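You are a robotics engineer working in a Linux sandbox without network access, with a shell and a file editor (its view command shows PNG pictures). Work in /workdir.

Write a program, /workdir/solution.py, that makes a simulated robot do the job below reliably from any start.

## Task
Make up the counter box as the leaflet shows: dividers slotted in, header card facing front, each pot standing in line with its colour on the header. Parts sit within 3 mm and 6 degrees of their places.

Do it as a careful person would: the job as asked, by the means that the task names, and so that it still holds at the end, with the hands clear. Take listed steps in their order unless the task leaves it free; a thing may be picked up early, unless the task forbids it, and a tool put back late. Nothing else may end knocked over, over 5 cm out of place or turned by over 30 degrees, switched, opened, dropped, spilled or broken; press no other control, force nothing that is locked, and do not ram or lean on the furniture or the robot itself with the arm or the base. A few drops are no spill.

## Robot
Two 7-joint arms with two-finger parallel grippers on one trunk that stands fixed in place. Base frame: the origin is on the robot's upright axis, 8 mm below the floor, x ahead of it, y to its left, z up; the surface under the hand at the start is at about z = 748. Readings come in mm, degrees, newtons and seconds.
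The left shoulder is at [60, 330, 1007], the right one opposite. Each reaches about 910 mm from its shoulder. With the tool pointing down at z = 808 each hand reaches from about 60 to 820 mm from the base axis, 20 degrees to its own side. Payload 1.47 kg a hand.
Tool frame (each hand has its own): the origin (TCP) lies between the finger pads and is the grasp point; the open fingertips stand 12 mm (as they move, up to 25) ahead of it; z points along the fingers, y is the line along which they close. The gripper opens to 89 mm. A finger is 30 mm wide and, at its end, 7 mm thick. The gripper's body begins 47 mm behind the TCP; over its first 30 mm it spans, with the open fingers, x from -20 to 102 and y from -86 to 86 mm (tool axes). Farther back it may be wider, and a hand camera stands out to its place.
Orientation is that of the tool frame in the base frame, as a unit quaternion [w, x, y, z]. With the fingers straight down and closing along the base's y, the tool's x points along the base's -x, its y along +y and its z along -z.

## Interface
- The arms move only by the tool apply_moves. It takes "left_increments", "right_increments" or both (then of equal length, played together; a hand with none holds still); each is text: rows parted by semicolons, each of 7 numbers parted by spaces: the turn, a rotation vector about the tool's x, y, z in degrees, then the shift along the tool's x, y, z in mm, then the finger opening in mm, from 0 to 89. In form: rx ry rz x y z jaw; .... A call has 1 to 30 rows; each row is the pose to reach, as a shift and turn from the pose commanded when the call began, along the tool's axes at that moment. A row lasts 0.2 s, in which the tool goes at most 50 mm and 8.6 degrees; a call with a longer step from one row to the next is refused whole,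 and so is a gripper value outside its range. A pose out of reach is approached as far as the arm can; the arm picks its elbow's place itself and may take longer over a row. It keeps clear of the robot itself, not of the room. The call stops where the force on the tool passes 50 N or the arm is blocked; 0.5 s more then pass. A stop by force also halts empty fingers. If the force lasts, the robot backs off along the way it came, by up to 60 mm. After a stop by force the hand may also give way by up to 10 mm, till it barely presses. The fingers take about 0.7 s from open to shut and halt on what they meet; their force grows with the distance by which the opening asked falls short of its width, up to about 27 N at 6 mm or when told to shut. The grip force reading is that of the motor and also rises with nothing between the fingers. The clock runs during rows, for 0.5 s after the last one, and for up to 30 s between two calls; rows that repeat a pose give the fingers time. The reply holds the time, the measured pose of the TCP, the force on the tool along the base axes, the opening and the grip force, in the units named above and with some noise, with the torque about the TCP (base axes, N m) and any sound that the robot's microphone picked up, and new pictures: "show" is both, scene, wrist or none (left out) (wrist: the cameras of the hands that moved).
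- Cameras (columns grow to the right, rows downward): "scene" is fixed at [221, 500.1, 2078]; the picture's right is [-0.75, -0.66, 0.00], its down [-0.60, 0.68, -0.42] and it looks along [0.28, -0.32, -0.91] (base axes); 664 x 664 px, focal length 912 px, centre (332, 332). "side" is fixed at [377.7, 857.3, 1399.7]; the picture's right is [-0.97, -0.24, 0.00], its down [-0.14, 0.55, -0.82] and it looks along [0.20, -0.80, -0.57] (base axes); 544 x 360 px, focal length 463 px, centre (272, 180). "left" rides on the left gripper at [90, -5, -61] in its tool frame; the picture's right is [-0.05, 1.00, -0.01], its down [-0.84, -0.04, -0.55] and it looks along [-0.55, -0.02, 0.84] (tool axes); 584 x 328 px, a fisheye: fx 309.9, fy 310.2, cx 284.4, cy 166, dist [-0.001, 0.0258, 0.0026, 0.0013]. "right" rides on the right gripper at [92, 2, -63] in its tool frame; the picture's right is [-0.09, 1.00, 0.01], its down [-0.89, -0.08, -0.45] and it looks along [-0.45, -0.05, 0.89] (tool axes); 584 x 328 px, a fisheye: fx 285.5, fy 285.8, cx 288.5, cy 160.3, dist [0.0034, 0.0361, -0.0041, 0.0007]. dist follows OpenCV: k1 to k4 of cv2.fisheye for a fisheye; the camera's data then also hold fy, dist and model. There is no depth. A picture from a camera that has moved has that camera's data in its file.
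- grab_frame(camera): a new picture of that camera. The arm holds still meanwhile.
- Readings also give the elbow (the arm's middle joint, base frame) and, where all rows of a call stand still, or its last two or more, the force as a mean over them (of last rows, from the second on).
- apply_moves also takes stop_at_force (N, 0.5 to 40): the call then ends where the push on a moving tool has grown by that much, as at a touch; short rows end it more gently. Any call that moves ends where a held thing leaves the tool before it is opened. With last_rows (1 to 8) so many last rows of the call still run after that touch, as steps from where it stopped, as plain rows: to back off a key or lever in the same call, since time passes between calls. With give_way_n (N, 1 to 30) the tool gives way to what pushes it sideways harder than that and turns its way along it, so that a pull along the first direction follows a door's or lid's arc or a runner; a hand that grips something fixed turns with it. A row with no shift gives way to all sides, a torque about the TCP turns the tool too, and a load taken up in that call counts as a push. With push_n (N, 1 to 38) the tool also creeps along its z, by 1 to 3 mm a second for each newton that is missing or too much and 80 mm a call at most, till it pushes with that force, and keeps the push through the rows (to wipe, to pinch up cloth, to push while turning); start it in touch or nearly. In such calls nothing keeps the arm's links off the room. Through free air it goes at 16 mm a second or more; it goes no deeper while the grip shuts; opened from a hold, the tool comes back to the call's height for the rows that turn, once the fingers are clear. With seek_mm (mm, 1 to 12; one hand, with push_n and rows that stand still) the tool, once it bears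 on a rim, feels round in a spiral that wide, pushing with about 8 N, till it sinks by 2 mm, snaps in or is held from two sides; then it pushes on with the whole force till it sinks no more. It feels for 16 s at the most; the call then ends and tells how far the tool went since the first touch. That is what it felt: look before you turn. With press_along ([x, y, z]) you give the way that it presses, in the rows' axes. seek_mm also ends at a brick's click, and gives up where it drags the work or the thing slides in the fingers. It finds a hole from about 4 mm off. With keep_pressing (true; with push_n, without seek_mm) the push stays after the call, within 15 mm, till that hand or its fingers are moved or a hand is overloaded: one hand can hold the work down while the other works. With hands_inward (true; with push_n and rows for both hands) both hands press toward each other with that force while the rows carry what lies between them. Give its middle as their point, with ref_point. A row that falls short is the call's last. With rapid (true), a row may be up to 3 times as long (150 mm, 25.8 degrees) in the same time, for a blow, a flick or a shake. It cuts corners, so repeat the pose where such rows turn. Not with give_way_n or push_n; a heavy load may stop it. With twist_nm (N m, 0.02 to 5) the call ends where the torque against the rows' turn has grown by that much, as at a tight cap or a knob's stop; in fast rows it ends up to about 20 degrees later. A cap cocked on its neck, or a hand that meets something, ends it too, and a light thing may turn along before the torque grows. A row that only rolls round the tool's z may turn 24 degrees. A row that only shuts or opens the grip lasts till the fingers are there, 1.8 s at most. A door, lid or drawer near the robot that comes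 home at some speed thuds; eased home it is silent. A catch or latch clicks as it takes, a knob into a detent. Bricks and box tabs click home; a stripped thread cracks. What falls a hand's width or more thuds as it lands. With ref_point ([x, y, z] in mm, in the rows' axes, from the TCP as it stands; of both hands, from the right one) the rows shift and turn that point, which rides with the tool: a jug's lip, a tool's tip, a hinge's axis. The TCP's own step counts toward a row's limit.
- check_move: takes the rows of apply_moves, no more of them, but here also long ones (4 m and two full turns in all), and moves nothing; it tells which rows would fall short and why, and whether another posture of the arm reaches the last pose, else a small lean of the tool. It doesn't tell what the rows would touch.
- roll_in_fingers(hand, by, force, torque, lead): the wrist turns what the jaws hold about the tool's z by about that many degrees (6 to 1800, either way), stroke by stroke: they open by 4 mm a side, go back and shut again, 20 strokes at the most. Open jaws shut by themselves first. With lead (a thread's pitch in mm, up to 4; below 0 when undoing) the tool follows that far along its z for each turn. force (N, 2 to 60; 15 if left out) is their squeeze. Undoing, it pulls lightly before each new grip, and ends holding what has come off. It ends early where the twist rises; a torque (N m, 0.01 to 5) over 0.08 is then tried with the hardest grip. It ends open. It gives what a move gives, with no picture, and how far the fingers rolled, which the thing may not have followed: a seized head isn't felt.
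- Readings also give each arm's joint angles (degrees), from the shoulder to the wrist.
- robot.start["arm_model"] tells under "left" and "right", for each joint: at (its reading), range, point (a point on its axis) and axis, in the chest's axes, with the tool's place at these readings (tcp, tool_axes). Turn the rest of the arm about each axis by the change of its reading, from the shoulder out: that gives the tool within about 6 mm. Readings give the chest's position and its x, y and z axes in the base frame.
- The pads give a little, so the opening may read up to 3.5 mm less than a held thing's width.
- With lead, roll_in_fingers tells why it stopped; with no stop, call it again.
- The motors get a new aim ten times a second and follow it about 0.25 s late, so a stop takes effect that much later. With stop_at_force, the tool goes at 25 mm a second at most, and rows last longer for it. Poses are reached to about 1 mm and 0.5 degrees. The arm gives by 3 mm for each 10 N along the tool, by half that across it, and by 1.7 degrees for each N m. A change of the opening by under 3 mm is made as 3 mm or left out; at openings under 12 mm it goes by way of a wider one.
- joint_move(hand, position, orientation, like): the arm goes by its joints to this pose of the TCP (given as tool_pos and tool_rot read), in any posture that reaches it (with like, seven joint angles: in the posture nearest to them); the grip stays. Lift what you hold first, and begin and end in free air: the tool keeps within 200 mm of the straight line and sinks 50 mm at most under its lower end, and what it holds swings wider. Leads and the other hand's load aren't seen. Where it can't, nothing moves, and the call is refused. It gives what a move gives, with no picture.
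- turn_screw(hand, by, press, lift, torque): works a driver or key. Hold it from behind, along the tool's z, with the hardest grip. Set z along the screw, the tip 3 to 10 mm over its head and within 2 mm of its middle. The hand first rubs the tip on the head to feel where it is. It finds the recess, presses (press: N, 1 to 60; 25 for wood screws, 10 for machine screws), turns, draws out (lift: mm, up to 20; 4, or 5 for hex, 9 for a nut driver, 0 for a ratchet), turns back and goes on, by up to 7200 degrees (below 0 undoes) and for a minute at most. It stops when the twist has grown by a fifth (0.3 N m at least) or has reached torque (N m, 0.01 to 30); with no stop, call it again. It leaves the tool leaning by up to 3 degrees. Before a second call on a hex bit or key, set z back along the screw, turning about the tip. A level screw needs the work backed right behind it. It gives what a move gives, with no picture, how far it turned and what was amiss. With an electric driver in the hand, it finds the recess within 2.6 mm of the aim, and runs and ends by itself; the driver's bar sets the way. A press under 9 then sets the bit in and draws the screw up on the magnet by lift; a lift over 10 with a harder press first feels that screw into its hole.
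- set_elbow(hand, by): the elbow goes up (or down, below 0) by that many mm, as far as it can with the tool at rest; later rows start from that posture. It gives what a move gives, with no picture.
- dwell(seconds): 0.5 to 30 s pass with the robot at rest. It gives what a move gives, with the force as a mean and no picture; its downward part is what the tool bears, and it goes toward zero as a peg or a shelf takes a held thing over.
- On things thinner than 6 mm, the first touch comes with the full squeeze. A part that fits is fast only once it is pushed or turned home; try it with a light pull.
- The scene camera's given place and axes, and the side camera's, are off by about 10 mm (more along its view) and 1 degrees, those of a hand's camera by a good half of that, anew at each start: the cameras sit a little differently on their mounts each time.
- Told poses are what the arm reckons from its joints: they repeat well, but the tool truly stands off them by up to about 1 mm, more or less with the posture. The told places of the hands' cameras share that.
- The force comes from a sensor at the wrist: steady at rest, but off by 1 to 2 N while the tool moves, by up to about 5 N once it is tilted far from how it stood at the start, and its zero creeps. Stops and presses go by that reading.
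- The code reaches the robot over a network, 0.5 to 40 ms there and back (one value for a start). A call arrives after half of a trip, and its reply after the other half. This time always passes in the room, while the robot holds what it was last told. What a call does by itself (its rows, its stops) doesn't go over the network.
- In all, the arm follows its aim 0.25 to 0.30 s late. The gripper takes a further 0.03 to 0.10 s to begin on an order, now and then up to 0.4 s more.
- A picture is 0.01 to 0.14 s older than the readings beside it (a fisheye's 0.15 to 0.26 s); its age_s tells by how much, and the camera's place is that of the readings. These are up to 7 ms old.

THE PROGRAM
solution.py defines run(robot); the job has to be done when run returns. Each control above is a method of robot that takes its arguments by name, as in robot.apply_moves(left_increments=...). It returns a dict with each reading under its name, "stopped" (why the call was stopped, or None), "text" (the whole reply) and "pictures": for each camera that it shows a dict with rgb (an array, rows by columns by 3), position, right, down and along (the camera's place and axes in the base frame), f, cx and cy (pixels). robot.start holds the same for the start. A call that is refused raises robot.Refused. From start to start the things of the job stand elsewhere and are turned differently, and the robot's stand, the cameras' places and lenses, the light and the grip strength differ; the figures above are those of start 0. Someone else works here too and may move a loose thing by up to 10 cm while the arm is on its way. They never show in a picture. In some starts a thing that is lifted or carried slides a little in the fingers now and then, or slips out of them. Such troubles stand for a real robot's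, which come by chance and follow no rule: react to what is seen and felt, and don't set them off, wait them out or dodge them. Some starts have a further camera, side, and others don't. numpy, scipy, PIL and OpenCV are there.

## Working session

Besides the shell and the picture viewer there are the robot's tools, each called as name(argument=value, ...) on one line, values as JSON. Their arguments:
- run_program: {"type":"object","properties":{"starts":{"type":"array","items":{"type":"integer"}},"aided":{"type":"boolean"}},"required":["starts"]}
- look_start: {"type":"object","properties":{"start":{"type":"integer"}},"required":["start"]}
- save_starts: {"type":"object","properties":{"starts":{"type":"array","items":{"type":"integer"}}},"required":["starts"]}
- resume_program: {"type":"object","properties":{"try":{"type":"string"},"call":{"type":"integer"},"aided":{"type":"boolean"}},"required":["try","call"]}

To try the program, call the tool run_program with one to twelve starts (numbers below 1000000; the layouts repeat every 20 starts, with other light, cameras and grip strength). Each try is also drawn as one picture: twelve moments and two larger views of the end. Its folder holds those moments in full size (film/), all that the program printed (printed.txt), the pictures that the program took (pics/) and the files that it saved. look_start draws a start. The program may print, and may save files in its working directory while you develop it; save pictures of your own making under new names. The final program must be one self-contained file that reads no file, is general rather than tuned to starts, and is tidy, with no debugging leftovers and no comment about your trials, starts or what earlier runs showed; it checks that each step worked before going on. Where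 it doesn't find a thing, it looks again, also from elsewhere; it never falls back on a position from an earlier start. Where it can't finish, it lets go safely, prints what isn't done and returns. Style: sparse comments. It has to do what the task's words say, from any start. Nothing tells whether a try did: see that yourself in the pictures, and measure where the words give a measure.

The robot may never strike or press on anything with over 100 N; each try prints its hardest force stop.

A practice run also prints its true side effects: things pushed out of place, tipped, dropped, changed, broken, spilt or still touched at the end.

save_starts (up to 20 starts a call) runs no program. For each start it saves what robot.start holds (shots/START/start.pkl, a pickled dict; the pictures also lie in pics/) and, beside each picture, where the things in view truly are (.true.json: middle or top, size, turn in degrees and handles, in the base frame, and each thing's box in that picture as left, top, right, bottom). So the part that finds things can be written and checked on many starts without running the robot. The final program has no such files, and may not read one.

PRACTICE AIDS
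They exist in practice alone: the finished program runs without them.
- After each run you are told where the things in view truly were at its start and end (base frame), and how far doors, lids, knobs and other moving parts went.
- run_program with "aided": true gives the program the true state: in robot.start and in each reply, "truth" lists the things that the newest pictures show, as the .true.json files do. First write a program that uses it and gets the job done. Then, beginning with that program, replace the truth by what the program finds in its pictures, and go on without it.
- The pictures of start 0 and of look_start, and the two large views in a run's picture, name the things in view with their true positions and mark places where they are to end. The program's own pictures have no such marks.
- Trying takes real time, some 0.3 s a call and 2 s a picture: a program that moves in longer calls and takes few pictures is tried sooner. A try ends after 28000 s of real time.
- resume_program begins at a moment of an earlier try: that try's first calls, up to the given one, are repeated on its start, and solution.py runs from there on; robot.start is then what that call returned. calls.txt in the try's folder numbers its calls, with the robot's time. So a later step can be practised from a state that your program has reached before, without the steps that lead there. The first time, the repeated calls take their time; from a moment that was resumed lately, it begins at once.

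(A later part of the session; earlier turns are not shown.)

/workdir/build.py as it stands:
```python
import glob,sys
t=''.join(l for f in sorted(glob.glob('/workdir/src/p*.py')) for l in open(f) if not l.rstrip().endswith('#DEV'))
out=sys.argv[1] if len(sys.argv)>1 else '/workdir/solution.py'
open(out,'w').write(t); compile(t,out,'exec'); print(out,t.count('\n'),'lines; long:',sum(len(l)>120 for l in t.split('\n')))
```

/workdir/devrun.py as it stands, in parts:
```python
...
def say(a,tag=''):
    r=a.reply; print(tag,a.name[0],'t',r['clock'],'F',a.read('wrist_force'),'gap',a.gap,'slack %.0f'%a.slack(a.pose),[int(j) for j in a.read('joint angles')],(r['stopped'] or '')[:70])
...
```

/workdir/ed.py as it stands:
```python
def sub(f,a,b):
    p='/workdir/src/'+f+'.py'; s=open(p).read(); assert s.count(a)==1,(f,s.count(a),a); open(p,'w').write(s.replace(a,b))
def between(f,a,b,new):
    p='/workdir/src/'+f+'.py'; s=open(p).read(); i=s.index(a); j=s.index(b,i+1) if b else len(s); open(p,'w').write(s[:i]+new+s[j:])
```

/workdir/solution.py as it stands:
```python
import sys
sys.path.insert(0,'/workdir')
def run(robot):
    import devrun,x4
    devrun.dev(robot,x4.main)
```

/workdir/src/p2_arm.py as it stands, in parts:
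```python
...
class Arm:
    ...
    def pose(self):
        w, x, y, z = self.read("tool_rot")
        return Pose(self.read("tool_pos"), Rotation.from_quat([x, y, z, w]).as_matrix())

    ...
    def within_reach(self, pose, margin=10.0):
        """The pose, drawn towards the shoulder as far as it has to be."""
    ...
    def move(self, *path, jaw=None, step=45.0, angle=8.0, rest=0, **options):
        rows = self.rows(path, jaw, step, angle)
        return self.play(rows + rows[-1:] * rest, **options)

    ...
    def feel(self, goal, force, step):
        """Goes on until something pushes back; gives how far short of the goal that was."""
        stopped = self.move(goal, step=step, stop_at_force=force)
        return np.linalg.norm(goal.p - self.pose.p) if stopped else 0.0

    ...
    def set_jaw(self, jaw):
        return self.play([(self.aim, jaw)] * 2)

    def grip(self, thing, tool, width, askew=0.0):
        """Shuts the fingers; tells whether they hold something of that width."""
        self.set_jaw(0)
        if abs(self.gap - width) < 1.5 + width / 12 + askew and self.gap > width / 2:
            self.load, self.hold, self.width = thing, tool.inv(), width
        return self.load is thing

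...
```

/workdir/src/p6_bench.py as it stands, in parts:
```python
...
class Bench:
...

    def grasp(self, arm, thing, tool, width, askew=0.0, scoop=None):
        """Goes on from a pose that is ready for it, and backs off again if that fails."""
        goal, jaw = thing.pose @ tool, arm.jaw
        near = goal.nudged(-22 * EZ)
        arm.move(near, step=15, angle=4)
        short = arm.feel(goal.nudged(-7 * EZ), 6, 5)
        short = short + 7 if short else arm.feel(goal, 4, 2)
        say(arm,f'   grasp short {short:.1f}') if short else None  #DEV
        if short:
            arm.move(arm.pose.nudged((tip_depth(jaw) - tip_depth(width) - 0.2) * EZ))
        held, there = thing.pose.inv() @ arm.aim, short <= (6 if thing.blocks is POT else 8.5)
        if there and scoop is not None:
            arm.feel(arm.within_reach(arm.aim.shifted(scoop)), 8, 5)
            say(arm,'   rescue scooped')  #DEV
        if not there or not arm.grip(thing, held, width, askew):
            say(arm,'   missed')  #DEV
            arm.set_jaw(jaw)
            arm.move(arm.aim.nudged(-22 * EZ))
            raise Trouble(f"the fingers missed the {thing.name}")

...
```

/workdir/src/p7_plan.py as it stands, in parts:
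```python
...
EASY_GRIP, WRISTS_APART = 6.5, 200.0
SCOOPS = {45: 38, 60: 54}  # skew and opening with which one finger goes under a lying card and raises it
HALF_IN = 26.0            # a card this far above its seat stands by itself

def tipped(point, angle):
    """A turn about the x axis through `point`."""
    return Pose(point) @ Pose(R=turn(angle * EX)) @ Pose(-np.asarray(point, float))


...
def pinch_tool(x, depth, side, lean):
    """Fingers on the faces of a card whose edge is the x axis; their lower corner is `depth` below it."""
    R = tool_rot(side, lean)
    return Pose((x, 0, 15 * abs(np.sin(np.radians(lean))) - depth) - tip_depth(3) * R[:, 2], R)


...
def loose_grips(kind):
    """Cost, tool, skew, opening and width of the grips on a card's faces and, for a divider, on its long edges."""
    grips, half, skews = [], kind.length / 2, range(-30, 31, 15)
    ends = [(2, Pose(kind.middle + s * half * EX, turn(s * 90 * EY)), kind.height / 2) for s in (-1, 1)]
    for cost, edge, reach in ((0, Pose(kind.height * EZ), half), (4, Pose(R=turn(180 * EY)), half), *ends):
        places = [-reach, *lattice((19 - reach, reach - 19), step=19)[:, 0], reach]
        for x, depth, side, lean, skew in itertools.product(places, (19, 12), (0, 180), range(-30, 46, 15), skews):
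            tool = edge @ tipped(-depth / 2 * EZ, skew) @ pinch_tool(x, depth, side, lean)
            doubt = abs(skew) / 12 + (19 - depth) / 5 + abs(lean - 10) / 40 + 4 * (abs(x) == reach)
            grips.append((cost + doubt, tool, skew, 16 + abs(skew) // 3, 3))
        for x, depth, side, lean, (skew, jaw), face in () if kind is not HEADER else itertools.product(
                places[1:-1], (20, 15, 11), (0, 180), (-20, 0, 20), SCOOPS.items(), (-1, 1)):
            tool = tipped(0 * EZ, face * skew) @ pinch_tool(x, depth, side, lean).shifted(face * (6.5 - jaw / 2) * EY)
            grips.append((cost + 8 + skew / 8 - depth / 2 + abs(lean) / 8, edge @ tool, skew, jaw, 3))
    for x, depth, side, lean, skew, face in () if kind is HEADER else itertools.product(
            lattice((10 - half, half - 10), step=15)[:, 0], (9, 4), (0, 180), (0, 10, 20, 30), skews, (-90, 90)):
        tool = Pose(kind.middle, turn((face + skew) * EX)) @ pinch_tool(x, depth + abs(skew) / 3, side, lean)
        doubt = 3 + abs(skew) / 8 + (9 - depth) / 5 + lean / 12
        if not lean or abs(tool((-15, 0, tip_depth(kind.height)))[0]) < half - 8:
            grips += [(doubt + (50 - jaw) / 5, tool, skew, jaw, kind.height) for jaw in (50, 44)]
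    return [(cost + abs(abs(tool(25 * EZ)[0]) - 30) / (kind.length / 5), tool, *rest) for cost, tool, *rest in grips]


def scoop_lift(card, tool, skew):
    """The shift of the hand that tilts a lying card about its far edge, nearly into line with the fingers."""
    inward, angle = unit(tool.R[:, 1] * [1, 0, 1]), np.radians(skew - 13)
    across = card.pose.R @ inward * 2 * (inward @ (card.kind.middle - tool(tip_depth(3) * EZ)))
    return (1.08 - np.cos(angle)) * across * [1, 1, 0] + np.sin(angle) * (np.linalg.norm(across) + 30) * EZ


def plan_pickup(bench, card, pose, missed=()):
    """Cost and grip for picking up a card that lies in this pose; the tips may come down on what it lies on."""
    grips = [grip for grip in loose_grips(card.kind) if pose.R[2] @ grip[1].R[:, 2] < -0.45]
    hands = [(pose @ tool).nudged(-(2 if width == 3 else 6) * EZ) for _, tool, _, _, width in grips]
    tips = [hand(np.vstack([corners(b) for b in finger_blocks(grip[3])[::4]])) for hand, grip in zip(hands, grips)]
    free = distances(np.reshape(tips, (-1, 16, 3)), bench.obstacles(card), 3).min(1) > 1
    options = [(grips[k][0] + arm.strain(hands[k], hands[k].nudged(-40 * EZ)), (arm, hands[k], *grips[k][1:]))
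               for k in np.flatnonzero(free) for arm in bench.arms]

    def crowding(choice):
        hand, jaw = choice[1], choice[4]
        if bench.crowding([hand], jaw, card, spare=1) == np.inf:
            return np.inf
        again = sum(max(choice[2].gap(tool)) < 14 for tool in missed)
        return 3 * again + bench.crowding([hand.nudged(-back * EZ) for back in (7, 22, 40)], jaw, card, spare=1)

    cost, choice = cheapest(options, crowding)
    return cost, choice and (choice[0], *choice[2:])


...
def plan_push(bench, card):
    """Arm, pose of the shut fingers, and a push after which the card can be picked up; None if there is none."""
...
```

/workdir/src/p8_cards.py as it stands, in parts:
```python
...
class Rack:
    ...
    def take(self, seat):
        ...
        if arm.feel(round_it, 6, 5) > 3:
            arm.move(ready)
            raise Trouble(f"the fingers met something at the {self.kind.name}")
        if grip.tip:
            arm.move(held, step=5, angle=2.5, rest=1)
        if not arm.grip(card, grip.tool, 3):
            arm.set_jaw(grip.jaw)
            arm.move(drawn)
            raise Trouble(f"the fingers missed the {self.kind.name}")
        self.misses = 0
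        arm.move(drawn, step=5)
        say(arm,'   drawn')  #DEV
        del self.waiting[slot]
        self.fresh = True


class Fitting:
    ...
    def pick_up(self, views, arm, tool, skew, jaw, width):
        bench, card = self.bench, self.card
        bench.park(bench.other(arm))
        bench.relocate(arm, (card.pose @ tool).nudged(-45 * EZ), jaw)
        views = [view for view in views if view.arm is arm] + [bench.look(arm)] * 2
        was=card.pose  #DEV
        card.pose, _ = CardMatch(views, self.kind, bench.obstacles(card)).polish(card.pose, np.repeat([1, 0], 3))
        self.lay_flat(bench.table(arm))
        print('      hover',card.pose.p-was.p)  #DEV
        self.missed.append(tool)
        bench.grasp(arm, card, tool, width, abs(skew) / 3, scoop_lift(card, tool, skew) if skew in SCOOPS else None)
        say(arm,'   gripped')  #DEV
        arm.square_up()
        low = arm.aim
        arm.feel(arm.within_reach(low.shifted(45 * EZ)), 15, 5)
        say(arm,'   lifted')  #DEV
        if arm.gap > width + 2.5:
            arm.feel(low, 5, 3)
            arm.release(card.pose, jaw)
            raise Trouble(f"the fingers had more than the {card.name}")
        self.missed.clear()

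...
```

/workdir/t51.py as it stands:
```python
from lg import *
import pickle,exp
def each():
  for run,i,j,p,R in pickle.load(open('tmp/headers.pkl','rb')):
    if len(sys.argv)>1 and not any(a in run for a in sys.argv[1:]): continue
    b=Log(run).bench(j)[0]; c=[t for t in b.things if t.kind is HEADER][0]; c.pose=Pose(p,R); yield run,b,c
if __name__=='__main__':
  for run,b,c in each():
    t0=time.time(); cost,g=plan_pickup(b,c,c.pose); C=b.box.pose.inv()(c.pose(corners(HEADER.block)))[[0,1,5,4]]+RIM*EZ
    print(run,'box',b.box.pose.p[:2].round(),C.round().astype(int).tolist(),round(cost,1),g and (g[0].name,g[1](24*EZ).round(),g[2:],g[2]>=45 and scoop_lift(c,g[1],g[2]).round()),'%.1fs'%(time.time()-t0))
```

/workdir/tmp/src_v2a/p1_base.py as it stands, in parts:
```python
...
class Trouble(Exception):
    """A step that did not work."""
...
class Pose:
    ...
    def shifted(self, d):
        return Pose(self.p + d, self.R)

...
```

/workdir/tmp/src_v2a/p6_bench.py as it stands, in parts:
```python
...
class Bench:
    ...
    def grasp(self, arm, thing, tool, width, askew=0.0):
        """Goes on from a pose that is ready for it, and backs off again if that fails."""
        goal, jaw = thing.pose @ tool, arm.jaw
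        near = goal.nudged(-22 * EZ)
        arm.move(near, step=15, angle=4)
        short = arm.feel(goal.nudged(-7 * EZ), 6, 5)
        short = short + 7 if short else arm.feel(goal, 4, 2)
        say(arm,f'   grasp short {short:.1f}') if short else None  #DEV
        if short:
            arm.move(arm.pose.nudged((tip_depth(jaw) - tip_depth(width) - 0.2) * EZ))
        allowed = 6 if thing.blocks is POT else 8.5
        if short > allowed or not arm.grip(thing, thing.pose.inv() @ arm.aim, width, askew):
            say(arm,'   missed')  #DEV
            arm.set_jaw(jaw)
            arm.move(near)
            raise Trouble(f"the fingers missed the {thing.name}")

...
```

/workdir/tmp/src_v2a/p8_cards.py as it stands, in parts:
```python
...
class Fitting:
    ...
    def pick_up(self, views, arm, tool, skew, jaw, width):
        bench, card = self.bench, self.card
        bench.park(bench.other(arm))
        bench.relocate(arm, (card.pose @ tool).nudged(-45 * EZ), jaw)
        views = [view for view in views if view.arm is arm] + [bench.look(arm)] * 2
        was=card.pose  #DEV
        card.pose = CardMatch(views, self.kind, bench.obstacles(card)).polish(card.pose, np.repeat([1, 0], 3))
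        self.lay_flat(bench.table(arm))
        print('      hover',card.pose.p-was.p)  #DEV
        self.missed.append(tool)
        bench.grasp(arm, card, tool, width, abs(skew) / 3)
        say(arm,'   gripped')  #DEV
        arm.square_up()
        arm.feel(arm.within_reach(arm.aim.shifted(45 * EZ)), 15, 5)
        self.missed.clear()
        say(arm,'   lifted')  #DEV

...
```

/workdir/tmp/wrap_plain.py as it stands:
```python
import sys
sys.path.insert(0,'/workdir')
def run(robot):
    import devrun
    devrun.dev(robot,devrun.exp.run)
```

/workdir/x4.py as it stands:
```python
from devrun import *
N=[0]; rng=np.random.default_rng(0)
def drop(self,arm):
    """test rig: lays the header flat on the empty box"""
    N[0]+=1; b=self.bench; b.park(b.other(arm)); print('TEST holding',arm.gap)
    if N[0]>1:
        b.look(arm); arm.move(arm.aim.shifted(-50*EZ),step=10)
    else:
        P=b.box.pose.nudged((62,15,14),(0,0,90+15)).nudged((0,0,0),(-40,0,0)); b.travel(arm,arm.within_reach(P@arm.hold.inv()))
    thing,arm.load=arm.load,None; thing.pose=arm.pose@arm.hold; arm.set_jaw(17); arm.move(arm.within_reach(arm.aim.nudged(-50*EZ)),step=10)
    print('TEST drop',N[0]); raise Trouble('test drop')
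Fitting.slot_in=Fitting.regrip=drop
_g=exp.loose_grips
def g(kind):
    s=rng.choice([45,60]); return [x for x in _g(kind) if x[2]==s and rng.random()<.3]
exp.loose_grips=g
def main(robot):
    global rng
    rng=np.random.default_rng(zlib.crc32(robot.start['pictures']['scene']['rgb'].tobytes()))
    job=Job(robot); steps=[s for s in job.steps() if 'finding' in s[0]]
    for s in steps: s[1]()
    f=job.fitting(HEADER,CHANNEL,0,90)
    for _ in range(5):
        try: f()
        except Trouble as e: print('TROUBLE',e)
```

```bash
cd /workdir && python - <<'E'
from ed import *
between('p7_plan','''        for x, depth, side, lean, (skew, jaw), face in''','''    for x, depth, side, lean, skew, face in ()''','''        for x, (skew, depth), side, lean, face in () if kind is not HEADER else itertools.product(
                places[1:-1], ((45, 14), (45, 9), (58, 10)), (0, 180), (-15, 0, 15), (-1, 1)):
            width = (3 + depth * np.sin(np.radians(skew))) / np.cos(np.radians(skew))
            tool = tipped(0 * EZ, face * skew) @ pinch_tool(x, depth, side, lean).shifted(face * (2 - width / 2) * EY)
            grips.append((cost + skew / 6 - depth / 4 + abs(lean) / 8, edge @ tool, skew, round(width) + 12, 3))
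''')
between('p7_plan','SCOOPS =','HALF_IN =','')
between('p7_plan','def scoop_lift','def plan_pickup','')
sub('p8_cards',', scoop_lift(card, tool, skew) if skew in SCOOPS else None','')
sub('p8_cards','width, abs(skew) / 3)','width, abs(skew) / 3 * (1 + (skew > 30) / 2))')
sub('p6_bench',', askew=0.0, scoop=None):',', askew=0.0):')
between('p6_bench','''        held, there =''','''            raise Trouble(f"the fingers missed''','''        allowed = 6 if thing.blocks is POT else 8.5
        if short > allowed or not arm.grip(thing, thing.pose.inv() @ arm.aim, width, askew):
            say(arm,'   missed')  #DEV
            arm.set_jaw(jaw)
            arm.move(near)
''')
E
sed -i 's/rng.choice(\[45,60\])/rng.choice([45,58])/' x4.py; sed -i "s/g\[2:\],g\[2\]>=45 and scoop_lift(c,g\[1\],g\[2\]).round())/g[2:])/" t51.py; python t51.py 111 166 167 030_start161 164 029_start165
```

```text
022_start111 box [632. -18.] [[225, 19, 38], [102, -4, 39], [53, 257, 1], [176, 280, 0]] 10.9 ('right', array([-127.,    0.,   89.]), (45, 25, 3)) 0.8s
029_start165 box [585.  24.] [[202, 64, 25], [323, 83, 2], [280, 348, 0], [159, 328, 23]] 9.3 ('left', array([130.,   1.,  19.]), (-30, 26, 3)) 0.1s
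029_start166 box [ 593. -161.] [[288, 94, 19], [181, 29, 20], [43, 259, 21], [150, 323, 20]] 7.5 ('left', array([ 97.,   3., 116.]), (45, 25, 3)) 0.1s
029_start167 box [607.   3.] [[194, 76, 2], [70, 84, 14], [89, 352, 12], [213, 343, -1]] inf None 0.1s
030_start161 box [625.   3.] [[234, 91, 39], [122, 38, 29], [9, 279, 4], [122, 333, 14]] inf None 0.1s
030_start164 box [ 616. -101.] [[271, 47, 40], [161, -12, 29], [38, 224, 1], [147, 283, 12]] inf None 0.1s
```

run_program(starts=[175,176], aided=true)

```text
start 175: the program ran to its end; ended at 434 s after 226 calls; force stops 0; side effects: none; picture: runs/034_start175/film.png
truly, at the start (base frame, mm): long divider middle [739.0, -31.0, 769.0], turned 85.0 degrees; short divider middle [746.0, -227.0, 769.0], turned 177.0 degrees; short divider middle [744.0, -262.0, 769.0], turned 177.0 degrees; short divider middle [742.0, -298.0, 769.0], turned 177.0 degrees; short divider middle [740.0, -334.0, 769.0], turned 177.0 degrees; header card middle [845.0, 159.0, 812.0], turned -95.0 degrees; red bolt pot middle [662.0, 254.0, 773.0], turned -110.0 degrees; red bolt pot middle [631.0, -222.0, 773.0], turned 113.0 degrees; gold bolt pot middle [473.0, -211.0, 773.0], turned -15.0 degrees; gold bolt pot middle [585.0, 260.0, 773.0], turned 12.0 degrees; green bolt pot middle [514.0, 115.0, 773.0], turned 55.0 degrees; green bolt pot middle [759.0, 299.0, 773.0], turned 89.0 degrees; blue bolt pot middle [625.0, -312.0, 773.0], turned -54.0 degrees; blue bolt pot middle [558.0, 211.0, 773.0], turned 174.0 degrees; purple bolt pot middle [738.0, 171.0, 773.0], turned -168.0 degrees; purple bolt pot middle [554.0, -245.0, 773.0], turned -145.0 degrees
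truly, at the end (base frame, mm): long divider middle [739.0, -31.0, 769.0], turned 85.0 degrees; short divider middle [746.0, -227.0, 769.0], turned 177.0 degrees; short divider middle [744.0, -262.0, 769.0], turned 177.0 degrees; short divider middle [742.0, -298.0, 769.0], turned 177.0 degrees; short divider middle [740.0, -334.0, 769.0], turned 177.0 degrees; header card middle [642.0, -16.0, 794.0], turned -78.0 degrees; red bolt pot middle [662.0, 254.0, 773.0], turned -110.0 degrees; red bolt pot middle [631.0, -222.0, 773.0], turned 113.0 degrees; gold bolt pot middle [473.0, -211.0, 773.0], turned -15.0 degrees; gold bolt pot middle [585.0, 260.0, 773.0], turned 12.0 degrees; green bolt pot middle [514.0, 115.0, 773.0], turned 55.0 degrees; green bolt pot middle [759.0, 299.0, 773.0], turned 89.0 degrees; blue bolt pot middle [625.0, -312.0, 773.0], turned -54.0 degrees; blue bolt pot middle [558.0, 211.0, 773.0], turned 174.0 degrees; purple bolt pot middle [738.0, 171.0, 773.0], turned -168.0 degrees; purple bolt pot middle [554.0, -245.0, 773.0], turned -145.0 degrees
END ok BAD long 249.3 short 26.2 head 312.8/90deg pot 579.4 pots 10

start 176: the program ran to its end; ended at 419 s after 227 calls; force stops 1, the hardest at 50 N; side effects: none; picture: runs/034_start176/film.png
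truly, at the start (base frame, mm): long divider middle [754.0, -114.0, 766.0], turned 80.0 degrees; short divider middle [737.0, -349.0, 766.0], turned 166.0 degrees; short divider middle [728.0, -383.0, 766.0], turned 166.0 degrees; short divider middle [719.0, -418.0, 766.0], turned 166.0 degrees; short divider middle [711.0, -453.0, 766.0], turned 166.0 degrees; header card middle [821.0, 109.0, 809.0], turned -94.0 degrees; red bolt pot middle [682.0, 155.0, 770.0], turned -87.0 degrees; red bolt pot middle [610.0, -312.0, 770.0], turned -47.0 degrees; gold bolt pot middle [555.0, -305.0, 770.0], turned -24.0 degrees; gold bolt pot middle [499.0, 49.0, 770.0], turned 6.0 degrees; green bolt pot middle [468.0, 1.0, 770.0], turned -8.0 degrees; green bolt pot middle [708.0, 229.0, 770.0], turned 32.0 degrees; blue bolt pot middle [614.0, -402.0, 770.0], turned 94.0 degrees; blue bolt pot middle [618.0, 115.0, 770.0], turned 171.0 degrees; purple bolt pot middle [732.0, 95.0, 770.0], turned -178.0 degrees; purple bolt pot middle [432.0, -360.0, 770.0], turned -140.0 degrees
truly, at the end (base frame, mm): long divider middle [754.0, -113.0, 766.0], turned 80.0 degrees; short divider middle [737.0, -349.0, 766.0], turned 166.0 degrees; short divider middle [728.0, -383.0, 766.0], turned 166.0 degrees; short divider middle [719.0, -418.0, 766.0], turned 166.0 degrees; short divider middle [711.0, -453.0, 766.0], turned 166.0 degrees; header card middle [660.0, -102.0, 791.0], turned -71.0 degrees; red bolt pot middle [682.0, 155.0, 770.0], turned -87.0 degrees; red bolt pot middle [610.0, -312.0, 770.0], turned -47.0 degrees; gold bolt pot middle [555.0, -305.0, 770.0], turned -24.0 degrees; gold bolt pot middle [499.0, 49.0, 770.0], turned 6.0 degrees; green bolt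 pot middle [468.0, 1.0, 770.0], turned -8.0 degrees; green bolt pot middle [708.0, 229.0, 770.0], turned 32.0 degrees; blue bolt pot middle [614.0, -402.0, 770.0], turned 94.0 degrees; blue bolt pot middle [618.0, 115.0, 770.0], turned 171.0 degrees; purple bolt pot middle [732.0, 95.0, 770.0], turned -178.0 degrees; purple bolt pot middle [432.0, -360.0, 770.0], turned -140.0 degrees
END ok BAD long 289.3 short 26.1 head 336.7/90deg pot 623.4 pots 10
```

```bash
cd /workdir && for d in runs/034*; do echo == $d; grep "TEST\|TROUBLE\|rescue [ps]\|Stopped\|##\|missed\|TRUE\|gripped\|lifted\|grasp short" $d/out.txt | grep -v "test drop\|pic \|stops so far" | cut -c1-110 | uniq | head -40; done
```

```text
== runs/034_start175
TEST holding 2.9
TEST drop 1
   TRUE new header card [616. -23. 794.] yaw -79.0 tilt 90 [793.0, 796.0] in box [-8. -1.  1.]
   rescue plan left tips [  9.   5. 110.] z [ 0.7   0.13 -0.7 ] (45, 30, 3)
   gripped l t 189.3 F [-0.8, 0.5, 2.3] gap 14.1 slack 215 [77, 36, -38, 114, -59, 20, 24] 
   lifted l t 191.7 F [-0.4, 1.8, 1.1] gap 6.4 slack 218 [76, 29, -36, 115, -56, 24, 17] 
TROUBLE the fingers had more than the header card
   TRUE new header card [621. -22. 794.] yaw -79.0 tilt 90 [793.0, 796.0] in box [-3.  0.  1.]
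   rescue plan left tips [ 27.   5. 110.] z [ 0.69  0.14 -0.71] (45, 30, 3)
   gripped l t 272.9 F [-1.1, 2.0, 2.4] gap 14.1 slack 227 [71, 32, -33, 116, -64, 21, 26] 
   lifted l t 275.5 F [-0.1, 0.7, 1.0] gap 6.1 slack 229 [70, 25, -32, 117, -61, 25, 19] 
TROUBLE the fingers had more than the header card
   TRUE new header card [626. -20. 794.] yaw -78.0 tilt 90 [793.0, 796.0] in box [2. 3. 1.]
   rescue plan right tips [ 44.   3. 112.] z [ 0.51  0.11 -0.85] (58, 34, 3)
   gripped r t 347.6 F [-0.7, 0.0, 3.1] gap 16.0 slack 232 [36, 26, -4, 117, -60, 11, -11] 
   lifted r t 350.0 F [0.3, 1.1, 1.2] gap 7.2 slack 231 [31, 20, 2, 119, -50, 16, -21] 
TROUBLE the fingers had more than the header card
   TRUE new header card [635. -18. 794.] yaw -78.0 tilt 90 [793.0, 796.0] in box [11.  5.  1.]
   rescue plan left tips [ 80.   5. 110.] z [ 0.69  0.15 -0.71] (45, 30, 3)
   gripped l t 425.6 F [-1.5, 1.6, 1.9] gap 14.4 slack 260 [63, 27, -30, 121, -79, 21, 34] 
   lifted l t 427.9 F [0.0, 1.7, 0.9] gap 6.1 slack 263 [62, 20, -28, 123, -72, 24, 24] 
TROUBLE the fingers had more than the header card
== runs/034_start176
TEST holding 2.9
TEST drop 1
   TRUE new header card [ 638. -112.  791.] yaw -77.0 tilt 90 [790.0, 793.0] in box [19. -5.  2.]
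   rescue plan left tips [ 97.   3. 116.] z [ 0.67  0.16 -0.72] (45, 25, 3)
   gripped l t 174.9 F [0.0, -0.5, 1.4] gap 9.2 slack 204 [76, 36, -36, 112, -52, 23, 19] 
   lifted l t 177.3 F [0.7, -0.3, 0.1] gap 4.8 slack 206 [75, 29, -34, 113, -50, 27, 14] 
TEST holding 4.8
   TRUE new header card [ 637. -113.  815.] yaw -77.0 tilt 68 [790.0, 840.0] in box [18. -6. 26.]
   ## call 109 apply_moves 179.0 stopped in row 5 (left hand): the force on the tool passed its limit at 50 N 
TEST drop 2
   TRUE new header card [ 643. -111.  791.] yaw -77.0 tilt 90 [790.0, 793.0] in box [24. -4.  2.]
   rescue plan left tips [-80.   3. 116.] z [ 0.68  0.16 -0.72] (45, 25, 3)
   gripped l t 247.3 F [0.0, -0.3, 2.2] gap 8.8 slack 41 [62, 61, -13, 61, -40, 48, 5] 
   lifted l t 249.7 F [0.3, -0.3, 0.4] gap 4.8 slack 42 [62, 56, -13, 62, -40, 51, 2] 
TEST holding 4.8
   TRUE new header card [ 641. -111.  815.] yaw -77.0 tilt 67 [788.0, 843.0] in box [22. -4. 26.]
TEST drop 3
   TRUE new header card [ 648. -111.  791.] yaw -76.0 tilt 90 [790.0, 793.0] in box [29. -3.  2.]
   rescue plan left tips [-27.   5. 110.] z [ 0.68  0.16 -0.72] (45, 30, 3)
   gripped l t 326.4 F [-0.1, -0.8, 2.8] gap 13.6 slack 85 [74, 55, -34, 81, -26, 34, 1] 
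   lifted l t 328.8 F [0.3, -0.6, 1.6] gap 6.4 slack 87 [74, 50, -33, 82, -26, 37, -1] 
TROUBLE the fingers had more than the header card
   TRUE new header card [ 655. -107.  791.] yaw -75.0 tilt 90 [790.0, 793.0] in box [36.  2.  2.]
   rescue plan left tips [-26.   2. 113.] z [ 0.72 -0.07 -0.69] (45, 30, 3)
   gripped l t 410.5 F [-0.5, -0.6, 2.8] gap 13.2 slack 130 [74, 51, -38, 94, -35, 10, 9] 
   lifted l t 412.9 F [-0.1, -1.1, 1.7] gap 6.4 slack 134 [73, 44, -36, 96, -35, 14, 5] 
TROUBLE the fingers had more than the header card
```

```bash
cd /workdir && python - <<'E'
from ed import *
sub('p8_cards','''        arm.feel(arm.within_reach(low.shifted(45 * EZ)), 15, 5)
        say(arm,'   lifted')  #DEV
''','''        for _ in range(5):                    # a card that is gripped askew comes into line as it rises
            before = arm.gap
            arm.feel(arm.within_reach(arm.aim.shifted(45 * EZ)), 15, 5)
            say(arm,'   lifted')  #DEV
            if not width + 1 < arm.gap < before - 0.8:
                break
''')
sub('p7_plan','((45, 14), (45, 9), (58, 10)), (0, 180), (-15, 0, 15)','((45, 14), (45, 9), (60, 10)), (0, 180), (-20, 0, 20)')
sub('p8_cards','abs(skew) / 3 * (1 + (skew > 30) / 2))','abs(skew) / 3)')
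E
cat >> t51.py <<'E'
    if not g: t0=time.time(); q=plan_push(b,c); print('   push',q and (q[0].name,b.box.pose.inv()(q[1].p).round(),q[2].round(),plan_pickup(b,c,c.pose.shifted(q[2]))[0]),time.time()-t0)
E
python t51.py 111 166 167 030_start161 164 029_start165
```

```text
022_start111 box [632. -18.] [[225, 19, 38], [102, -4, 39], [53, 257, 1], [176, 280, 0]] 11.6 ('right', array([-128.,   -1.,   71.]), (45, 25, 3)) 0.8s
029_start165 box [585.  24.] [[202, 64, 25], [323, 83, 2], [280, 348, 0], [159, 328, 23]] 9.3 ('left', array([130.,   1.,  19.]), (-30, 26, 3)) 0.1s
029_start166 box [ 593. -161.] [[288, 94, 19], [181, 29, 20], [43, 259, 21], [150, 323, 20]] 7.5 ('left', array([ 97.,   3., 116.]), (45, 25, 3)) 0.1s
029_start167 box [607.   3.] [[194, 76, 2], [70, 84, 14], [89, 352, 12], [213, 343, -1]] inf None 0.1s
   push None 1.2055954933166504
030_start161 box [625.   3.] [[234, 91, 39], [122, 38, 29], [9, 279, 4], [122, 333, 14]] inf None 0.1s
   push ('left', array([185.,  52.,   2.]), array([-35.,  83.,   0.]), np.float64(10.174142507072181)) 2.3195722103118896
030_start164 box [ 616. -101.] [[271, 47, 40], [161, -12, 29], [38, 224, 1], [147, 283, 12]] inf None 0.1s
   push ('left', array([ 88.,  91., -17.]), array([37., 16.,  0.]), np.float64(8.898119810279747)) 3.168644428253174
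```

```bash
cd /workdir && python build.py tmp/final_v2.py && rm -rf tmp/src_v2b && cp -r src tmp/src_v2b && python -m pyflakes tmp/final_v2.py 2>&1 | head; awk 'length>120' tmp/final_v2.py; cp tmp/wrap_plain.py solution.py
```

```text
tmp/final_v2.py 2530 lines; long: 0
python3.13: No module named pyflakes
```

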